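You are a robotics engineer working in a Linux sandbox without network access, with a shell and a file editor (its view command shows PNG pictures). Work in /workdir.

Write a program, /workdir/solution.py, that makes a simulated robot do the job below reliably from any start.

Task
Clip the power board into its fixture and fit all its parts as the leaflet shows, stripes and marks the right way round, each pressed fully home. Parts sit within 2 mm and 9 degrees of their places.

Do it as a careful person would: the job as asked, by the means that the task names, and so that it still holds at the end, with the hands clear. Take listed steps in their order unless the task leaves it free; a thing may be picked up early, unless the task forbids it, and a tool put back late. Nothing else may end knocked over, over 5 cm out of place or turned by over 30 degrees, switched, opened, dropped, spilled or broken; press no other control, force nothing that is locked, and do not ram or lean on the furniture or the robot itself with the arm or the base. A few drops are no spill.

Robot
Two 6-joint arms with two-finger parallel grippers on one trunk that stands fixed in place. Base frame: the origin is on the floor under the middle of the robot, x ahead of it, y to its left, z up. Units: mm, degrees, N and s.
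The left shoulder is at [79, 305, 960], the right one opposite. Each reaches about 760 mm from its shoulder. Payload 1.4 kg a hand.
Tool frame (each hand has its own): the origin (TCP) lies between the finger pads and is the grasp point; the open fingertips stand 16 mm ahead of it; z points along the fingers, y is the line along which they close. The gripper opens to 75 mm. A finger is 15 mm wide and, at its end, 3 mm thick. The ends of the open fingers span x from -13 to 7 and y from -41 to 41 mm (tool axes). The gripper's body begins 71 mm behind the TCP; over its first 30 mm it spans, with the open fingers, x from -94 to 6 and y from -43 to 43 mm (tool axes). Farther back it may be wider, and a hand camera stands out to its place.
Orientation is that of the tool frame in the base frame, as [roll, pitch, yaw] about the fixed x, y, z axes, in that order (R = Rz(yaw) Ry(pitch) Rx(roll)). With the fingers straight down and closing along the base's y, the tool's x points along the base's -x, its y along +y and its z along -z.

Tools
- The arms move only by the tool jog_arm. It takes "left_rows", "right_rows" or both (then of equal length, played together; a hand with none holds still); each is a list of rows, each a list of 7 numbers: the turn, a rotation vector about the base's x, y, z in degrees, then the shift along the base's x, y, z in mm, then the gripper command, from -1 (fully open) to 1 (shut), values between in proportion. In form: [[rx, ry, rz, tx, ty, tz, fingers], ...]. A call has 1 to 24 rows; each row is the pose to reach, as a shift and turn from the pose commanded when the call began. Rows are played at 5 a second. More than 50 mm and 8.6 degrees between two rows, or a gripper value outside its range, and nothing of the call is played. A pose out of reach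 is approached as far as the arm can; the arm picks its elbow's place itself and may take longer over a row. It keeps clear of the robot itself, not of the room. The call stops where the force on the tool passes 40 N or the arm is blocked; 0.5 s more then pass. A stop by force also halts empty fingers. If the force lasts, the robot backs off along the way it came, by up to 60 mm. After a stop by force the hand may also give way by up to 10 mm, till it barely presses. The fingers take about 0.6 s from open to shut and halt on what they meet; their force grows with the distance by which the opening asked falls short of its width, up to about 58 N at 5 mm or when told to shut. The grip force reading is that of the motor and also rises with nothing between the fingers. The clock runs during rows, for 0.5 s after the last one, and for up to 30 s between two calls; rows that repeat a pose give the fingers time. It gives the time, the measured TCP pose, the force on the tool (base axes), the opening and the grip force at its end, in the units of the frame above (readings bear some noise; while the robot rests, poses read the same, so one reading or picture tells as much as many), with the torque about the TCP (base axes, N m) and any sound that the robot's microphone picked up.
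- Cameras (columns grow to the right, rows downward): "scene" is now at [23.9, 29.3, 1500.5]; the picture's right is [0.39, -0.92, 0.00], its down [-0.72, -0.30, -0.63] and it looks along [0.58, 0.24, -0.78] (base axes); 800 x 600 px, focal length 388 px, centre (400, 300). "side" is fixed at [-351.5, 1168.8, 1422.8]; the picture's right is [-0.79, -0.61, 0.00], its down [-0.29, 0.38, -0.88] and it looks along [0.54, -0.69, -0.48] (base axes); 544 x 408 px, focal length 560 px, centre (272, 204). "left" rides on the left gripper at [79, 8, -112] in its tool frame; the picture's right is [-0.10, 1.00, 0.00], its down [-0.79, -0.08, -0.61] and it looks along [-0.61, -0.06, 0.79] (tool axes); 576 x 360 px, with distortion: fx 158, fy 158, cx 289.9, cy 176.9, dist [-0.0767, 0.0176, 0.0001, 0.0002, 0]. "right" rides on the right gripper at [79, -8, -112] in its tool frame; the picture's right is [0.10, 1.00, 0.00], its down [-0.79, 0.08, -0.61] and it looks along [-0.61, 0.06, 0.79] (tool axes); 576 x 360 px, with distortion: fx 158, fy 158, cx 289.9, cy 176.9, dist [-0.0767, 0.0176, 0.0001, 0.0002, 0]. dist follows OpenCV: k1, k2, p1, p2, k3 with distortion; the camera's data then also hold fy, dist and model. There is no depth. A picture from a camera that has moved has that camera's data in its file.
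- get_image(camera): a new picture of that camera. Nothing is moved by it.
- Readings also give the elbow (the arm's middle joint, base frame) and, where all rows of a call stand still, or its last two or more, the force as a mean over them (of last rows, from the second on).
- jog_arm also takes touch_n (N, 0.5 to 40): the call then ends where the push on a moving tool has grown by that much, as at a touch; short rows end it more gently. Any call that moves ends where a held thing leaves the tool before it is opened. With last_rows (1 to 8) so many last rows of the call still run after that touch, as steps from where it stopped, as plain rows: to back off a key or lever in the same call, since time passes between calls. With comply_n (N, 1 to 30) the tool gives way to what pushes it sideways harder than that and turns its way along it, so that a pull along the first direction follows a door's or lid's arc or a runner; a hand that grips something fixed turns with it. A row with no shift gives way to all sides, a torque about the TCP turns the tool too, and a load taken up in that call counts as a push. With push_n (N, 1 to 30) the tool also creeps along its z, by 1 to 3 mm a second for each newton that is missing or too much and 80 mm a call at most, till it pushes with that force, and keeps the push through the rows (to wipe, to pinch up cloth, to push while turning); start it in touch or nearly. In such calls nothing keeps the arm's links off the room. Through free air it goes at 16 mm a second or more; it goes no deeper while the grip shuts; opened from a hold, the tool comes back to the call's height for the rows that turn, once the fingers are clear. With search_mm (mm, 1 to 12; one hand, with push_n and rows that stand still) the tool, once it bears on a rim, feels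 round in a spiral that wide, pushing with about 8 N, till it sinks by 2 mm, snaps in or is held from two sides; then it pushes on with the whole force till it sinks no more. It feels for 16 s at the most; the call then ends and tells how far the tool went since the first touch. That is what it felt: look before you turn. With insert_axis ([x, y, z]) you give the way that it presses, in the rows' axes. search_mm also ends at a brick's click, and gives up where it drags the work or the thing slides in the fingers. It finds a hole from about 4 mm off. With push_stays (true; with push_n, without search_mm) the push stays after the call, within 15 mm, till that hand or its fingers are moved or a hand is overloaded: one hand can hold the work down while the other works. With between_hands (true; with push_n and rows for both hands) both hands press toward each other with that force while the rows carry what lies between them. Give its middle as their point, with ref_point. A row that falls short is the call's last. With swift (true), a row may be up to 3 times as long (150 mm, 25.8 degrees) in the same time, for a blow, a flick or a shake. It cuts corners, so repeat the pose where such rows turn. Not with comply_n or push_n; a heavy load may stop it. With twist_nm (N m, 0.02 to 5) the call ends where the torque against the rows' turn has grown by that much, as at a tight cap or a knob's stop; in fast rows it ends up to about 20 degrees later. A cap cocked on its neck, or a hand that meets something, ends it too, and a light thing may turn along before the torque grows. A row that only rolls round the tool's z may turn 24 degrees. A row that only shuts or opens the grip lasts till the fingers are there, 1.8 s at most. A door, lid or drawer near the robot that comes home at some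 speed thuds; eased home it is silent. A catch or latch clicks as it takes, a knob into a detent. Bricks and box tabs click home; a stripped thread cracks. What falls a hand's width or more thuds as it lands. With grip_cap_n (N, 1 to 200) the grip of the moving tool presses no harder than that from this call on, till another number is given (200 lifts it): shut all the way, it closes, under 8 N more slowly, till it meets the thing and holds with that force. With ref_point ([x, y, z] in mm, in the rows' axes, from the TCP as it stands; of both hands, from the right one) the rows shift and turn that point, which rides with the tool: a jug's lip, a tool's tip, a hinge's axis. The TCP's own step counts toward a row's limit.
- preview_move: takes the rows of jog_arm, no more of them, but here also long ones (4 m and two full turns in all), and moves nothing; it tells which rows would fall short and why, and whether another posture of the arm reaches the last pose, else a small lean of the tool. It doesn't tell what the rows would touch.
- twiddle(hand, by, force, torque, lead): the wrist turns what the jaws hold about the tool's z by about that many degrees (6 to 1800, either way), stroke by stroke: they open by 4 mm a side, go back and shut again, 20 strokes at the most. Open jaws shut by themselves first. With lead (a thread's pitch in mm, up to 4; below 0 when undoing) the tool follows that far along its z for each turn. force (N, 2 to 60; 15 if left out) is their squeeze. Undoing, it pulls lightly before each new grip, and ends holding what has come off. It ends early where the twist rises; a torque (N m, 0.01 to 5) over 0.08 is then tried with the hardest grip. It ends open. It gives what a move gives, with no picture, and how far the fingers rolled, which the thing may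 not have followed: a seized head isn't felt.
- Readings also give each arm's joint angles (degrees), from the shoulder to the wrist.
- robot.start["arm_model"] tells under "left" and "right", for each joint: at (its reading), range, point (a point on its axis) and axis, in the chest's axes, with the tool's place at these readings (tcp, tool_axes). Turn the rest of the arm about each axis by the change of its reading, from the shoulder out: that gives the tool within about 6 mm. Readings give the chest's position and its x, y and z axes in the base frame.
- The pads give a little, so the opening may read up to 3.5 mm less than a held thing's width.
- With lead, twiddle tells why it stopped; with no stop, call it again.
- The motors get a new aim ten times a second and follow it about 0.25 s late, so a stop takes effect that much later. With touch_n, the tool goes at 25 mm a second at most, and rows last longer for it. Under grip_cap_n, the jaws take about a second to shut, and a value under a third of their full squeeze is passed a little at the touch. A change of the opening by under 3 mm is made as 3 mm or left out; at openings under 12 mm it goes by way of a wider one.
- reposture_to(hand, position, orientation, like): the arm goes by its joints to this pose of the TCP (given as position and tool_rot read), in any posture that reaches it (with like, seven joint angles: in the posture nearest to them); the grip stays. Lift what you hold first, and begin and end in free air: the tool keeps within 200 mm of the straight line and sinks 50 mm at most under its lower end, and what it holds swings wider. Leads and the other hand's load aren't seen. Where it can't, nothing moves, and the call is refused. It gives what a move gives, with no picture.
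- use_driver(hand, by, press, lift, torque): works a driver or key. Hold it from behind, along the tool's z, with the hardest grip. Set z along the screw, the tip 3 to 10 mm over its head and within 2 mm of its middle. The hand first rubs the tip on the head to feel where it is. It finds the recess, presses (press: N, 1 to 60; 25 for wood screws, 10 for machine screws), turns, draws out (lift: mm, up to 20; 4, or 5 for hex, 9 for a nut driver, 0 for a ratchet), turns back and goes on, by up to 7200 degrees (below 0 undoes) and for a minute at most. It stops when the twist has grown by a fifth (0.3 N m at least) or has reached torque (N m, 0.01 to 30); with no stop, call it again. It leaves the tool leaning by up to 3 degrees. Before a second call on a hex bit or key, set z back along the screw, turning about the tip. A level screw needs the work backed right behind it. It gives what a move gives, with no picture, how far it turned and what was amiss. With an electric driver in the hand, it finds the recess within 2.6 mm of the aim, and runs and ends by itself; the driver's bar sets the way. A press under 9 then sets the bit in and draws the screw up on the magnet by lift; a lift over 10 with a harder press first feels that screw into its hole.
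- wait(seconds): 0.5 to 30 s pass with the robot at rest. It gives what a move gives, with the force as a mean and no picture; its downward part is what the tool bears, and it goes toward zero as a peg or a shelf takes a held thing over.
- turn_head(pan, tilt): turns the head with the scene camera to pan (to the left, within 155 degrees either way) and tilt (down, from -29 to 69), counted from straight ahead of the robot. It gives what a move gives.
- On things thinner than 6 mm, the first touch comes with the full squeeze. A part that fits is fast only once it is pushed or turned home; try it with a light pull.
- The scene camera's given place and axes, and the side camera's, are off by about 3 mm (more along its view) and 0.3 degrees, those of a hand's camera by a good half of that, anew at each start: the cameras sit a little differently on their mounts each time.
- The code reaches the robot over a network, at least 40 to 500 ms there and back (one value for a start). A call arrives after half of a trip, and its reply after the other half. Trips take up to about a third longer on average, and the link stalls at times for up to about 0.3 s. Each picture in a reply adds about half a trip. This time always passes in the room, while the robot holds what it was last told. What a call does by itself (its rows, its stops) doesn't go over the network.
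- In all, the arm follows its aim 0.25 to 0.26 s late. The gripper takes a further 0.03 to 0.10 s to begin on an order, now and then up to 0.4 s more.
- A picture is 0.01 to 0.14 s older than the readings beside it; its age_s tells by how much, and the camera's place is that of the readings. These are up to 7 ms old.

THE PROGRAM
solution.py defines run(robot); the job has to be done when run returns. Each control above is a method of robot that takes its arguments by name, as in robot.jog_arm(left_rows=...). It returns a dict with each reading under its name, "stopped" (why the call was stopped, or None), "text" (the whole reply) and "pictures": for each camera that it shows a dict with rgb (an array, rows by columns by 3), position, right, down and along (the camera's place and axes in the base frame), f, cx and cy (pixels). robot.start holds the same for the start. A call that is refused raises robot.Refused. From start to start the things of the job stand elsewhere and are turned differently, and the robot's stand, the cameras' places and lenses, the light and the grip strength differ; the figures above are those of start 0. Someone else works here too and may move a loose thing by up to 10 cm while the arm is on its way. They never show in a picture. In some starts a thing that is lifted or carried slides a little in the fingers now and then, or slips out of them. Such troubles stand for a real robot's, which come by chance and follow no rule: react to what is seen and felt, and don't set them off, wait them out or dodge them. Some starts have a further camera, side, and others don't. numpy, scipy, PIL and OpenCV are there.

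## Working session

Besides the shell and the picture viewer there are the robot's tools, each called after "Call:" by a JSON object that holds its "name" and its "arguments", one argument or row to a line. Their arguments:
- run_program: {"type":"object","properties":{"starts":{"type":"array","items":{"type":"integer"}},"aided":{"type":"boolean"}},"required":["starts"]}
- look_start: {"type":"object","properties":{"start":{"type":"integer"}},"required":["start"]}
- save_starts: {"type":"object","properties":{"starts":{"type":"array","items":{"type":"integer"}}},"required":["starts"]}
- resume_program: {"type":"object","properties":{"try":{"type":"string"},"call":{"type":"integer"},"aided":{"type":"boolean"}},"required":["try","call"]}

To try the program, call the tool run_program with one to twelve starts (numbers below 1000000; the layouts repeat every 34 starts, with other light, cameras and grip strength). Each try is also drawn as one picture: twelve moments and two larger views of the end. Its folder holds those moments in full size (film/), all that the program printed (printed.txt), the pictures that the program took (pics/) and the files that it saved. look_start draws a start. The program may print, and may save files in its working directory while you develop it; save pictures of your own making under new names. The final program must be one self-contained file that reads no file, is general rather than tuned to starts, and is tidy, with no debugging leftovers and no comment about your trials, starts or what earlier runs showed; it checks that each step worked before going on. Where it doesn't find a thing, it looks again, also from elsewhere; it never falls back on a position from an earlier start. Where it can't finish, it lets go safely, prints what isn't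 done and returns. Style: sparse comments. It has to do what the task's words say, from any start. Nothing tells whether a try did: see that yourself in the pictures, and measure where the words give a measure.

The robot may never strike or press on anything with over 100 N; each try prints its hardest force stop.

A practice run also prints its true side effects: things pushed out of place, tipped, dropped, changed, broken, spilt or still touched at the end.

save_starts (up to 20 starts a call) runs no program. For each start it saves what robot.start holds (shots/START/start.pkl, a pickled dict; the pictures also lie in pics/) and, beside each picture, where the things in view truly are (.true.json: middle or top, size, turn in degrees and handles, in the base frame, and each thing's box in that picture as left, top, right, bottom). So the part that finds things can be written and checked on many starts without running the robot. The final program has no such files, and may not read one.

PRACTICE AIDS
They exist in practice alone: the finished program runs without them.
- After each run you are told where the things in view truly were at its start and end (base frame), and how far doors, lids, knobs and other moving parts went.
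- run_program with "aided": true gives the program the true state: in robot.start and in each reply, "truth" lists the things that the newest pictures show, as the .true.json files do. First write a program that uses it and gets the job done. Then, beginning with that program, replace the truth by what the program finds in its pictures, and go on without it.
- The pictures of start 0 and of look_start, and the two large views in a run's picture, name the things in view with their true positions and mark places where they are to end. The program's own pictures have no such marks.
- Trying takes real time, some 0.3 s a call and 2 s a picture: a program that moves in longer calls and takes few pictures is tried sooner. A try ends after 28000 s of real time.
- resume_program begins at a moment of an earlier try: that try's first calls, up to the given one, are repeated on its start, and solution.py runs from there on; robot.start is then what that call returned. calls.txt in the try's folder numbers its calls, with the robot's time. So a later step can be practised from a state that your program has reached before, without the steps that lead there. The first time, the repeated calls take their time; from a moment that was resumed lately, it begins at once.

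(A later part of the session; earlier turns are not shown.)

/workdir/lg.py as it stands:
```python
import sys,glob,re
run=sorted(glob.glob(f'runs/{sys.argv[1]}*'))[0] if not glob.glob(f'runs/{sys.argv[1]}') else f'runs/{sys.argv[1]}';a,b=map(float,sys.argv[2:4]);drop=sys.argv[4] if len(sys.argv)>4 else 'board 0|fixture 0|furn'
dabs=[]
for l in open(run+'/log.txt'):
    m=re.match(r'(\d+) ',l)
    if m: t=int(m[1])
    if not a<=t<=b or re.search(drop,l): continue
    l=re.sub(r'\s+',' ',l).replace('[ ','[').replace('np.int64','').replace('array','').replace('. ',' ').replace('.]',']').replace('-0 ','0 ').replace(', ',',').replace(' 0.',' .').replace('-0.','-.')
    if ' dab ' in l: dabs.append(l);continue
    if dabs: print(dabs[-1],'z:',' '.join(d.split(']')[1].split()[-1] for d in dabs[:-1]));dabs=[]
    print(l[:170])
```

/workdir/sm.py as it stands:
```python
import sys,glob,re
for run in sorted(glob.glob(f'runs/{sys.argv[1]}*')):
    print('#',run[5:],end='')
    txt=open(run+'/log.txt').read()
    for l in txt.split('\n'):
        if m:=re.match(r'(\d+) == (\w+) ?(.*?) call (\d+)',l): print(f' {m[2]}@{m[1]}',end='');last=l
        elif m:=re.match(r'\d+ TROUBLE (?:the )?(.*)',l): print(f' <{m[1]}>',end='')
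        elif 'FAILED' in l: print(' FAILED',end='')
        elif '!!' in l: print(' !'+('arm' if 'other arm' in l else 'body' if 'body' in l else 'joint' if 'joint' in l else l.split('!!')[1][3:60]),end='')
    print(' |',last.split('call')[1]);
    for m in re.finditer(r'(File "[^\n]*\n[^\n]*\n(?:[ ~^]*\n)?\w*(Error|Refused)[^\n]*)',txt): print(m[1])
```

Call:
{"name": "run_program", "arguments": {
  "starts": [13,8,12,2],
  "aided": true
}}

```text
start 13: the program ran to its end; ended at 477 s after 246 calls; force stops 0; side effects: pb board is still touched; picture: runs/042_start13/film.png
truly, at the start (base frame, mm): power board middle [715.0, 42.0, 765.0], turned 77.0 degrees; signal header middle [403.0, -430.0, 746.0], turned -91.0 degrees; small capacitor middle [358.0, -185.0, 748.0], turned 76.0 degrees; small capacitor middle [258.0, -425.0, 748.0], turned -114.0 degrees; board relay middle [228.0, -669.0, 753.0], turned 160.0 degrees; board relay middle [210.0, -429.0, 753.0], turned 93.0 degrees; ring choke middle [347.0, -262.0, 756.0], turned 75.0 degrees; transformer middle [280.0, -300.0, 759.0], turned -37.0 degrees; three-way terminal middle [480.0, 39.0, 747.0], turned -128.0 degrees; four-way terminal middle [565.0, -575.0, 747.0], turned 162.0 degrees; large capacitor middle [541.0, -311.0, 754.0], turned 142.0 degrees; large capacitor middle [440.0, -61.0, 752.0], turned 110.0 degrees; finned regulator middle [512.0, -356.0, 754.0], turned -37.0 degrees; cartridge fuse middle [624.0, -359.0, 745.0], turned -139.0 degrees; front right swing clip middle [422.0, -359.0, 759.0], turned to 0.0 degrees (shut 0.0, open 90.0); wide kitting plate middle [331.0, -531.0, 749.0], turned -118.0 degrees
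truly, at the end (base frame, mm): power board middle [522.0, -288.0, 772.0], turned -46.0 degrees; signal header middle [403.0, -430.0, 746.0], turned -91.0 degrees; small capacitor middle [358.0, -185.0, 748.0], turned 76.0 degrees; small capacitor middle [258.0, -425.0, 748.0], turned -114.0 degrees; board relay middle [228.0, -669.0, 753.0], turned 160.0 degrees; board relay middle [210.0, -429.0, 753.0], turned 93.0 degrees; ring choke middle [347.0, -262.0, 756.0], turned 75.0 degrees; transformer middle [280.0, -300.0, 759.0], turned -37.0 degrees; three-way terminal middle [480.0, 39.0, 747.0], turned -128.0 degrees; four-way terminal middle [565.0, -575.0, 747.0], turned 162.0 degrees; large capacitor middle [390.0, -122.0, 752.0], turned -71.0 degrees; large capacitor middle [441.0, -28.0, 752.0], turned -121.0 degrees; finned regulator middle [515.0, -357.0, 755.0], turned -35.0 degrees; cartridge fuse middle [624.0, -359.0, 745.0], turned -139.0 degrees; front right swing clip middle [422.0, -359.0, 759.0], turned to 0.0 degrees (shut 0.0, open 90.0); back right swing clip middle [476.0, -393.0, 759.0], turned to 0.0 degrees (shut 0.0, open 90.0)
truly, parts that move: front right swing clip turns from 0 (shut) to 90 (open) degrees: 0 at the start, 0 to 0 on the way, 0 at the end; front left swing clip turns from 0 (shut) to 90 (open) degrees: 0 at the start, 0 to 0 on the way, 0 at the end; back left swing clip turns from 0 (shut) to 90 (open) degrees: 0 at the start, 0 to 0 on the way, 0 at the end; back right swing clip turns from 0 (shut) to 90 (open) degrees: 0 at the start, 0 to 0 on the way, 0 at the end
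failed lay the board in

start 8: the program ran to its end; ended at 1155 s after 408 calls; force stops 0; side effects: none; picture: runs/042_start8/film.png
truly, at the start (base frame, mm): power board middle [499.0, 489.0, 764.0], turned -91.0 degrees; signal header middle [437.0, 74.0, 748.0], turned 101.0 degrees; small capacitor middle [429.0, 242.0, 749.0], turned 56.0 degrees; small capacitor middle [615.0, -12.0, 748.0], turned -80.0 degrees; board relay middle [468.0, 316.0, 754.0], turned -76.0 degrees; board relay middle [638.0, 185.0, 753.0], turned 17.0 degrees; ring choke middle [255.0, 260.0, 756.0], turned -156.0 degrees; transformer middle [580.0, 265.0, 759.0], turned 104.0 degrees; three-way terminal middle [445.0, 678.0, 747.0], turned -90.0 degrees; four-way terminal middle [539.0, 73.0, 747.0], turned -35.0 degrees; large capacitor middle [320.0, 272.0, 752.0], turned -20.0 degrees; large capacitor middle [292.0, 338.0, 752.0], turned -37.0 degrees; finned regulator middle [727.0, 20.0, 751.0], turned -120.0 degrees; cartridge fuse middle [307.0, 59.0, 745.0], turned -31.0 degrees; front left swing clip middle [410.0, 334.0, 759.0], turned to 0.0 degrees (shut 0.0, open 90.0); back left swing clip middle [473.0, 347.0, 759.0], turned to 0.0 degrees (shut 0.0, open 90.0)
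truly, at the end (base frame, mm): power board middle [464.0, 234.0, 760.0], turned -78.0 degrees; signal header middle [437.0, 74.0, 748.0], turned 101.0 degrees; small capacitor middle [378.0, -73.0, 748.0], turned -41.0 degrees; small capacitor middle [615.0, -12.0, 748.0], turned -80.0 degrees; board relay middle [347.0, -14.0, 753.0], turned -80.0 degrees; board relay middle [638.0, 185.0, 753.0], turned 17.0 degrees; ring choke middle [255.0, 260.0, 756.0], turned -156.0 degrees; transformer middle [580.0, 265.0, 759.0], turned 104.0 degrees; three-way terminal middle [445.0, 678.0, 747.0], turned -90.0 degrees; four-way terminal middle [539.0, 73.0, 747.0], turned -35.0 degrees; large capacitor middle [320.0, 272.0, 752.0], turned -20.0 degrees; large capacitor middle [292.0, 338.0, 752.0], turned -37.0 degrees; finned regulator middle [727.0, 20.0, 751.0], turned -120.0 degrees; cartridge fuse middle [307.0, 59.0, 745.0], turned -31.0 degrees; wide kitting plate middle [507.0, -64.0, 749.0], turned -78.0 degrees; front right swing clip middle [459.0, 125.0, 759.0], turned to 90.0 degrees (shut 0.0, open 90.0)
truly, parts that move: front left swing clip turns from 0 (shut) to 90 (open) degrees: 0 at the start, 0 to 90 on the way, 90 at the end; back left swing clip turns from 0 (shut) to 90 (open) degrees: 0 at the start, 0 to 90 on the way, 90 at the end; front right swing clip turns from 0 (shut) to 90 (open) degrees: 0 at the start, 0 to 90 on the way, 90 at the end; back right swing clip turns from 0 (shut) to 90 (open) degrees: 0 at the start, 0 to 90 on the way, 90 at the end

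start 12: the program ran to its end; ended at 1150 s after 673 calls; force stops 0; side effects: pb fuse is still touched; picture: runs/042_start12/film.png
truly, at the start (base frame, mm): power board middle [517.0, 380.0, 762.0], turned 48.0 degrees; signal header middle [712.0, -151.0, 746.0], turned 108.0 degrees; small capacitor middle [491.0, -29.0, 749.0], turned 16.0 degrees; small capacitor middle [479.0, -123.0, 748.0], turned -75.0 degrees; board relay middle [402.0, -291.0, 753.0], turned 106.0 degrees; board relay middle [539.0, -15.0, 748.0], turned 117.0 degrees; ring choke middle [292.0, 25.0, 756.0], turned -111.0 degrees; transformer middle [653.0, 60.0, 759.0], turned -93.0 degrees; three-way terminal middle [610.0, 181.0, 747.0], turned 71.0 degrees; four-way terminal middle [352.0, -235.0, 747.0], turned 0.0 degrees; large capacitor middle [356.0, -2.0, 752.0], turned 53.0 degrees; large capacitor middle [403.0, -132.0, 752.0], turned 47.0 degrees; finned regulator middle [669.0, -96.0, 751.0], turned -13.0 degrees; cartridge fuse middle [659.0, -367.0, 745.0], turned 56.0 degrees; front left swing clip middle [434.0, 149.0, 759.0], turned to 0.0 degrees (shut 0.0, open 90.0); back left swing clip middle [496.0, 162.0, 759.0], turned to 0.0 degrees (shut 0.0, open 90.0)
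truly, at the end (base frame, mm): power board middle [487.0, 49.0, 760.0], turned -79.0 degrees; signal header middle [496.0, -34.0, 757.0], turned -78.0 degrees; small capacitor middle [321.0, -91.0, 748.0], turned -38.0 degrees; small capacitor middle [479.0, -123.0, 748.0], turned -75.0 degrees; board relay middle [402.0, -291.0, 753.0], turned 106.0 degrees; board relay middle [349.0, 106.0, 746.0], turned -140.0 degrees; ring choke middle [292.0, 25.0, 756.0], turned -111.0 degrees; transformer middle [653.0, 60.0, 759.0], turned -93.0 degrees; three-way terminal middle [610.0, 181.0, 747.0], turned 71.0 degrees; four-way terminal middle [352.0, -235.0, 747.0], turned 0.0 degrees; large capacitor middle [515.0, 87.0, 769.0], turned -79.0 degrees; large capacitor middle [507.0, 123.0, 770.0], turned -79.0 degrees; finned regulator middle [669.0, -96.0, 751.0], turned -13.0 degrees; cartridge fuse middle [478.0, 62.0, 789.0], turned 102.0 degrees; front left swing clip middle [438.0, 146.0, 759.0], turned to 90.0 degrees (shut 0.0, open 90.0); back left swing clip middle [493.0, 157.0, 759.0], turned to 90.0 degrees (shut 0.0, open 90.0)
truly, parts that move: front left swing clip turns from 0 (shut) to 90 (open) degrees: 0 at the start, 0 to 90 on the way, 90 at the end; back left swing clip turns from 0 (shut) to 90 (open) degrees: 0 at the start, 0 to 90 on the way, 90 at the end; front right swing clip turns from 0 (shut) to 90 (open) degrees: 0 at the start, 0 to 90 on the way, 90 at the end; back right swing clip turns from 0 (shut) to 90 (open) degrees: 0 at the start, 0 to 90 on the way, 90 at the end

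start 2: the program ran to its end; ended at 1154 s after 612 calls; force stops 0; side effects: none; picture: runs/042_start2/film.png
truly, at the start (base frame, mm): power board middle [473.0, 330.0, 767.0], turned 65.0 degrees; signal header middle [305.0, -77.0, 746.0], turned -134.0 degrees; small capacitor middle [694.0, -66.0, 748.0], turned -51.0 degrees; small capacitor middle [608.0, -194.0, 748.0], turned 1.0 degrees; board relay middle [412.0, -99.0, 753.0], turned -104.0 degrees; board relay middle [576.0, -382.0, 753.0], turned -93.0 degrees; ring choke middle [260.0, 61.0, 756.0], turned 105.0 degrees; transformer middle [337.0, -352.0, 759.0], turned -155.0 degrees; three-way terminal middle [224.0, 409.0, 747.0], turned 72.0 degrees; four-way terminal middle [573.0, 20.0, 747.0], turned 79.0 degrees; large capacitor middle [430.0, 102.0, 754.0], turned -80.0 degrees; large capacitor middle [243.0, 272.0, 752.0], turned 82.0 degrees; finned regulator middle [268.0, -275.0, 751.0], turned -75.0 degrees; cartridge fuse middle [347.0, 111.0, 761.0], turned -106.0 degrees; front left swing clip middle [401.0, 185.0, 759.0], turned to 0.0 degrees (shut 0.0, open 90.0); front right swing clip middle [408.0, -33.0, 759.0], turned to 0.0 degrees (shut 0.0, open 90.0)
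truly, at the end (base frame, mm): power board middle [436.0, 77.0, 760.0], turned -88.0 degrees; signal header middle [305.0, -77.0, 746.0], turned -134.0 degrees; small capacitor middle [430.0, 45.0, 762.0], turned -93.0 degrees; small capacitor middle [431.0, 20.0, 762.0], turned 92.0 degrees; board relay middle [412.0, -99.0, 753.0], turned -104.0 degrees; board relay middle [576.0, -382.0, 753.0], turned -93.0 degrees; ring choke middle [260.0, 61.0, 756.0], turned 105.0 degrees; transformer middle [471.0, 58.0, 765.0], turned -89.0 degrees; three-way terminal middle [388.0, 139.0, 759.0], turned -87.0 degrees; four-way terminal middle [392.0, 11.0, 759.0], turned -88.0 degrees; large capacitor middle [299.0, -7.0, 752.0], turned 58.0 degrees; large capacitor middle [243.0, 272.0, 752.0], turned 82.0 degrees; finned regulator middle [268.0, -275.0, 751.0], turned -75.0 degrees; cartridge fuse middle [429.0, 92.0, 766.0], turned -88.0 degrees; wide kitting plate middle [427.0, -224.0, 749.0], turned -88.0 degrees; front right swing clip middle [412.0, -29.0, 759.0], turned to 90.0 degrees (shut 0.0, open 90.0)
truly, parts that move: front left swing clip turns from 0 (shut) to 90 (open) degrees: 0 at the start, 0 to 90 on the way, 90 at the end; front right swing clip turns from 0 (shut) to 90 (open) degrees: 0 at the start, 0 to 90 on the way, 90 at the end; back left swing clip turns from 0 (shut) to 90 (open) degrees: 0 at the start, 0 to 90 on the way, 90 at the end; back right swing clip turns from 0 (shut) to 90 (open) degrees: 0 at the start, 0 to 90 on the way, 90 at the end
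```

```bash
cd /workdir; python sm.py 042 | cut -c1-1200; grep -h -E " dab |TROUBLE" runs/042_start2/log.txt | sed 's/  */ /g; s/\[ /[/g' | cut -c1-80 | paste - - | head -30
```

```text
# 042_start12 0@0 1@76 2@180 3@217 4@247 5@263 6@285 7@301 8@449 <right hand doesn't get to where it should> <there is no good grasp on the header> <right hand doesn't get to where it should> <right hand doesn't get to where it should> <right hand doesn't get to where it should> 19@721 !heard: snap'] 20@848 !heard: snap'] 21@1112 FAILED |  644 cpu 261 MB 286
# 042_start13 0@0 1@97 2@181 <left hand doesn't get to where it should> <right hand doesn't get to where it should> <right hand doesn't get to where it should> <right hand doesn't get to where it should> <right hand doesn't get to where it should> <right hand doesn't get to where it should> <right hand doesn't get to where it should> <right hand doesn't get to where it should> <right hand doesn't get to where it should> <right hand doesn't get to where it should> FAILED |  78 cpu 55 MB 211
# 042_start2 0@0 1@80 <large capacitor is not where it was> 2@270 3@320 4@337 5@353 6@370 7@392 9@519 !heard: snap'] 11@602 12@707 15@829 !heard: snap'] 16@929 !heard: snap'] 17@1041 18@1134 FAILED |  605 cpu 276 MB 286
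# 042_start8 0@0 1@87 2@222 3@266 4@282 5@300 6@323 7@356 FAILED |  185 cpu 76 MB 254
113 TROUBLE the large capacitor is not where it was	309 dab 1 [-0.3 0. -0.1] [2.2 3.1 0.2 5. ] 5.03
315 dab 2 [-2. -2.1 -0.2] [0.6 -0.2 0.3 -0.1] 5.03	581 dab 1 [0. 0. 0.] [0.3 -0.5 -0.3 -0.7] -0.73
584 dab 99 [-0.1 -0.1 0.2] [-0.1 -0.1 0.2] True	687 dab 1 [-3.5 0. 0. ] [-3.2 0.8 -0. 5.4] 5.42
692 dab 2 [-0.2 -0.5 -0.1] [0.2 -1. -0.1 5.5] 5.45	697 dab 3 [-0.4 0.2 0.1] [-0.2 1.6 0. 5.4] 5.45
702 dab 4 [-0.5 -0.4 0. ] [1. -0.2 0. 0.1] 5.45	807 dab 1 [-3.5 0. 0. ] [-4.2 0.4 0. 5.4] 5.35
813 dab 2 [0.4 -0.4 -0.1] [1. 0.4 -0. 5.3] 5.35	818 dab 3 [-0.3 -0.6 -0.1] [0.1 0.1 -0.1 -0.1] 5.35
914 dab 1 [-3.5 0. 0. ] [-3.4 1.6 0. 6.7] 6.68	919 dab 2 [-0.2 -1.3 -0. ] [1. -0.6 0. 2.4] 6.68
1026 dab 1 [3.5 0. 0. ] [3.9 -2.1 0. 4.9] 4.93	1032 dab 2 [-0.3 1.6 0. ] [0.3 0. 0.1 0.4] 4.93
1109 dab 1 [-3.5 0. 0. ] [-3.9 -0.3 -0.1 6.1] 6.14	1114 dab 2 [0.4 0.3 -0. ] [1.6 0.3 -0.1 6. ] 6.14
1120 dab 3 [-0.4 0.1 0.1] [-0.6 -0.9 0.2 5.9] 6.14	1129 dab 4 [-0.2 0.7 -0.1] [0.5 0.2 -0.2 0.6] 6.14
```

```bash
cd /workdir && python lg.py 042_start13 60 330 | cut -c1-150 | head -50; python lg.py 042_start8 356 1200 'board 0|fixture 0|furn|weigh' | cut -c1-110 | head -60
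```

```text
81 ident 16 [550.5 -310.8] large ca 1624 m0.72 p0.92 | 
81 weigh 24 [(0,0,197),(11,0,185),(9,0,184),(12,0,178)] 
91 ident 17 [534 -368] 
97 ident 18 [534 -368] 
97 == 1 empty the fixture call 43 cpu 30 MB 211 
106 weigh 14 [(0,0,192),(4,-13,176),(6,-11,172),(5,-27,166)] 
106 see 19 r large cap .79 193 .84 [-1 1 1 1 2 1] |T 1 0 -1 y4 t0 
109 weigh 6 [(0,0,174),(5,-31,160),(3,-29,157),(4,-52,129)] 
109 see 20 r large cap .74 180 .79 [0 -1 0 -2 -2 3] |T 1 0 -1 y-2 t1 
118 weigh 3 [(0,0,129),(2,-45,115),(1,-46,109)] 
118 see 21 r large cap .82 129 .8 [0 0 -1 0 0 0] |T 1 0 -2 y-4 t1 
120 see 22 r large cap .84 113 .78 [0 0 0 0 0 0] |T 1 0 -2 y-3 t1 
125 seize right True 23.5 25 [0 .2 0 -.1 0 0 ] 
127 weigh 24 [(0,0,34),(1,-50,38),(10,-50,36),(3,-50,36)] 
127 see 23 r large cap .76 40 .68 [0 0 1 0 0 0] |T 0 0 -1 y-4 t1 
138 weigh 12 [(8,-25,122),(0,0,82),(9,-30,68),(1,-45,79)] 
138 see 24 r large cap .73 107 .91 [0 -1 -2 -2 1 -23] |T -1 2 0 y0 t2 
145 weigh 3 [(1,-15,291),(0,0,203),(2,-58,89)] 
145 see 25 r large cap .62 291 .88 [-1 0 1 -1 1 7] |T 0 2 0 y179 t0 
149 see 26 r large cap .68 151 .94 [0 1 0 0 0 0] |T 0 1 0 y179 t0 
159 ident 29 [504.4 -377.7] 
165 ident 30 [504.4 -377.7] 
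171 ident 31 [573.1 -184.9] 
181 ident 32 [573.1 -184.9] 
181 == 2 lay the board in call 78 cpu 55 MB 211 
194 weigh 2 [(0,0,1744),(1,0,-534)] 
194 plan board inf None None 
212 TROUBLE the left hand doesn't get to where it should 
217 plan board inf None None 
231 seize left True 45.2 44 [-.3 0 0 0 0 0 ] 
256 plan board 1.67 right ((16),([-23.7,-7 ,18.7,178.2,0 ,25.6])) 
266 TROUBLE the right hand doesn't get to where it should 
280 plan board inf None None 
295 seize right True 15.1 16 [0 -.2 0 0 0 -.2] 
327 TROUBLE the right hand doesn't get to where it should 
356 clip (109,28) left 88.33 
356 == 7 look round call 185 cpu 76 MB 254 
371 ident 71 [291.3 339.3] large ca 996 m0.84 p0.93 | 
379 ident 72 [320.8 275 ] large ca 889 m0.59 p0.86 | 
393 ident 73 [255.7 263.5] choke 544 m0.69 p0.88 | 
400 ident 74 [592.9 272.6] transfor 1503 m0.92 p0.97 | 
410 ident 75 [536.1 71.9] four-way 1949 m0.88 p0.98 | 
419 ident 76 [735.4 23.2] 
423 ident 77 [735.4 23.2] 
428 ident 78 [631.2 183.4] relay 599 m0.88 p0.83 | 
434 belongs 
434 ident 79 [501.3 337.1] 
441 ident 80 [501.3 337.1] 
448 ident 81 [440.6 677.4] three-wa 806 m0.84 p0.88 | 
457 ident 82 [619 -11] small ca 381 m0.74 p0.80 | 
468 ident 83 [305.2 57.7] fuse 537 m0.93 p0.95 | 
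479 ident 84 [441.3 67.3] header 501 m0.93 p0.95 | fuse 311 m0.74 p0.77 | 
487 ident 85 [503.2 87.1] 
496 ident 86 [503.2 87.1] 
504 ident 87 [702.2 20.3] 
507 ident 88 [702.2 20.3] 
512 ident 89 [499.7 54.5] 
518 ident 90 [499.7 54.5] 
533 ident 93 [438.3 258.9] 
540 ident 94 [438.3 258.9] 
547 ident 95 [445.2 226 ] 
555 ident 96 [445.2 226 ] 
560 ident 97 [498.8 140.8] 
568 ident 98 [498.8 140.8] 
574 ident 99 [510 219.2] 
582 ident 100 [510 219.2] 
588 ident 101 [341.5 252.4] 
597 ident 102 [341.5 252.4] 
606 ident 103 [445.9 131 ] 
612 ident 104 [445.9 131 ] 
621 ident 106 [329.3 -551.8] 
626 ident 107 [329.3 -551.8] header 305 m0.82 p0.74 | fuse 318 m0.82 p0.83 | 
638 ident 108 [89 -779.5] 
644 ident 109 [89 -779.5] header 505 m0.78 p0.57 | 
656 ident 110 [301.1 -567.1] 
660 ident 111 [301.1 -567.1] 
666 ident 112 [441.7 -534.6] 
671 ident 113 [441.7 -534.6] 
686 ident 115 [408.3 593.7] 
696 ident 116 [408.3 593.7] fuse 212 m0.94 p0.80 | 
706 ident 117 [458 592.9] fuse 197 m0.92 p0.85 | header 386 m0.82 p0.91 | 
716 ident 118 [458 592.9] fuse 119 m0.83 p0.71 | 
724 ident 119 [496.1 576.8] 
735 ident 120 [496.1 576.8] 
746 ident 122 [384.9 -462.1] fuse 238 m0.95 p0.76 | 
754 ident 123 [384.9 -462.1] header 261 m0.81 p0.60 | fuse 224 m0.95 p0.64 | 
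767 ident 125 [461.2 431 ] 
777 ident 126 [461.2 431 ] fuse 123 m0.82 p0.86 | 
784 ident 127 [422.4 432.4] 
793 ident 128 [422.4 432.4] 
801 ident 129 [561.8 307.9] 
811 ident 130 [561.8 307.9] 
817 ident 131 [616.7 209.8] 
825 ident 132 [616.7 209.8] 
838 ident 135 [577.2 215 ] 
```

```bash
cd /workdir && ls && wc src/*.py
```

```text
__pycache__
bad.pkl
build.py
cal.pkl
cr.py
crop.py
dabs.py
dbg.py
dev.py
dl.py
ds.py
e1.py
e2.py
e3.py
e4.py
e5.py
e6.py
e7.py
ed.py
ev.log
ev.pkl
ev.py
evs.py
exp.py
fits.py
geo.py
kin.py
last.sh
lg.py
lib.py
lr.py
mock.py
mont.py
o1.txt
o2.txt
off.py
ortho.py
ov.py
pics
rot.py
runs
shots
sm.py
solution.py
src
src_ctx10
st.py
start0
sv.py
t1.py
t10.py
t11.py
t12.py
t13.py
t14.py
t15.py
t16.py
t17.py
t18.py
t19.py
t2.py
t20.py
t21.py
t22.py
t23.py
t24.py
t25.py
t26.py
t27.py
t28.py
t3.py
t30.py
t31.py
t32.py
t33.py
t34.py
t4.py
t40.py
t41.py
t42.py
t43.py
t44.py
t45.py
t46.py
t47.py
t48.py
t49.py
t5.py
t50.py
t51.py
t52.py
t53.py
t54.py
t6.py
t60.py
t61.py
t62.py
t63.py
t64.py
t7.py
t70.py
t71.py
t72.py
t73.py
t74.py
t75.py
t8.py
t9.py
tab.py
tl.py
tn.py
tune.py
v
vz.py
vz2.py
   197   1073   7114 src/a_geometry.py
   435   3016  20445 src/b_models.py
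   427   2922  22292 src/c_vision.py
   310   1542  13785 src/d_robot.py
   123    756   5650 src/e_grasps.py
   326   2202  18261 src/f_cell.py
   308   1957  17613 src/g_find.py
   154   1080   9177 src/h_plan.py
   400   2221  19351 src/i_work.py
   305   1468  13750 src/j_job.py
  2985  18237 147438 total
```

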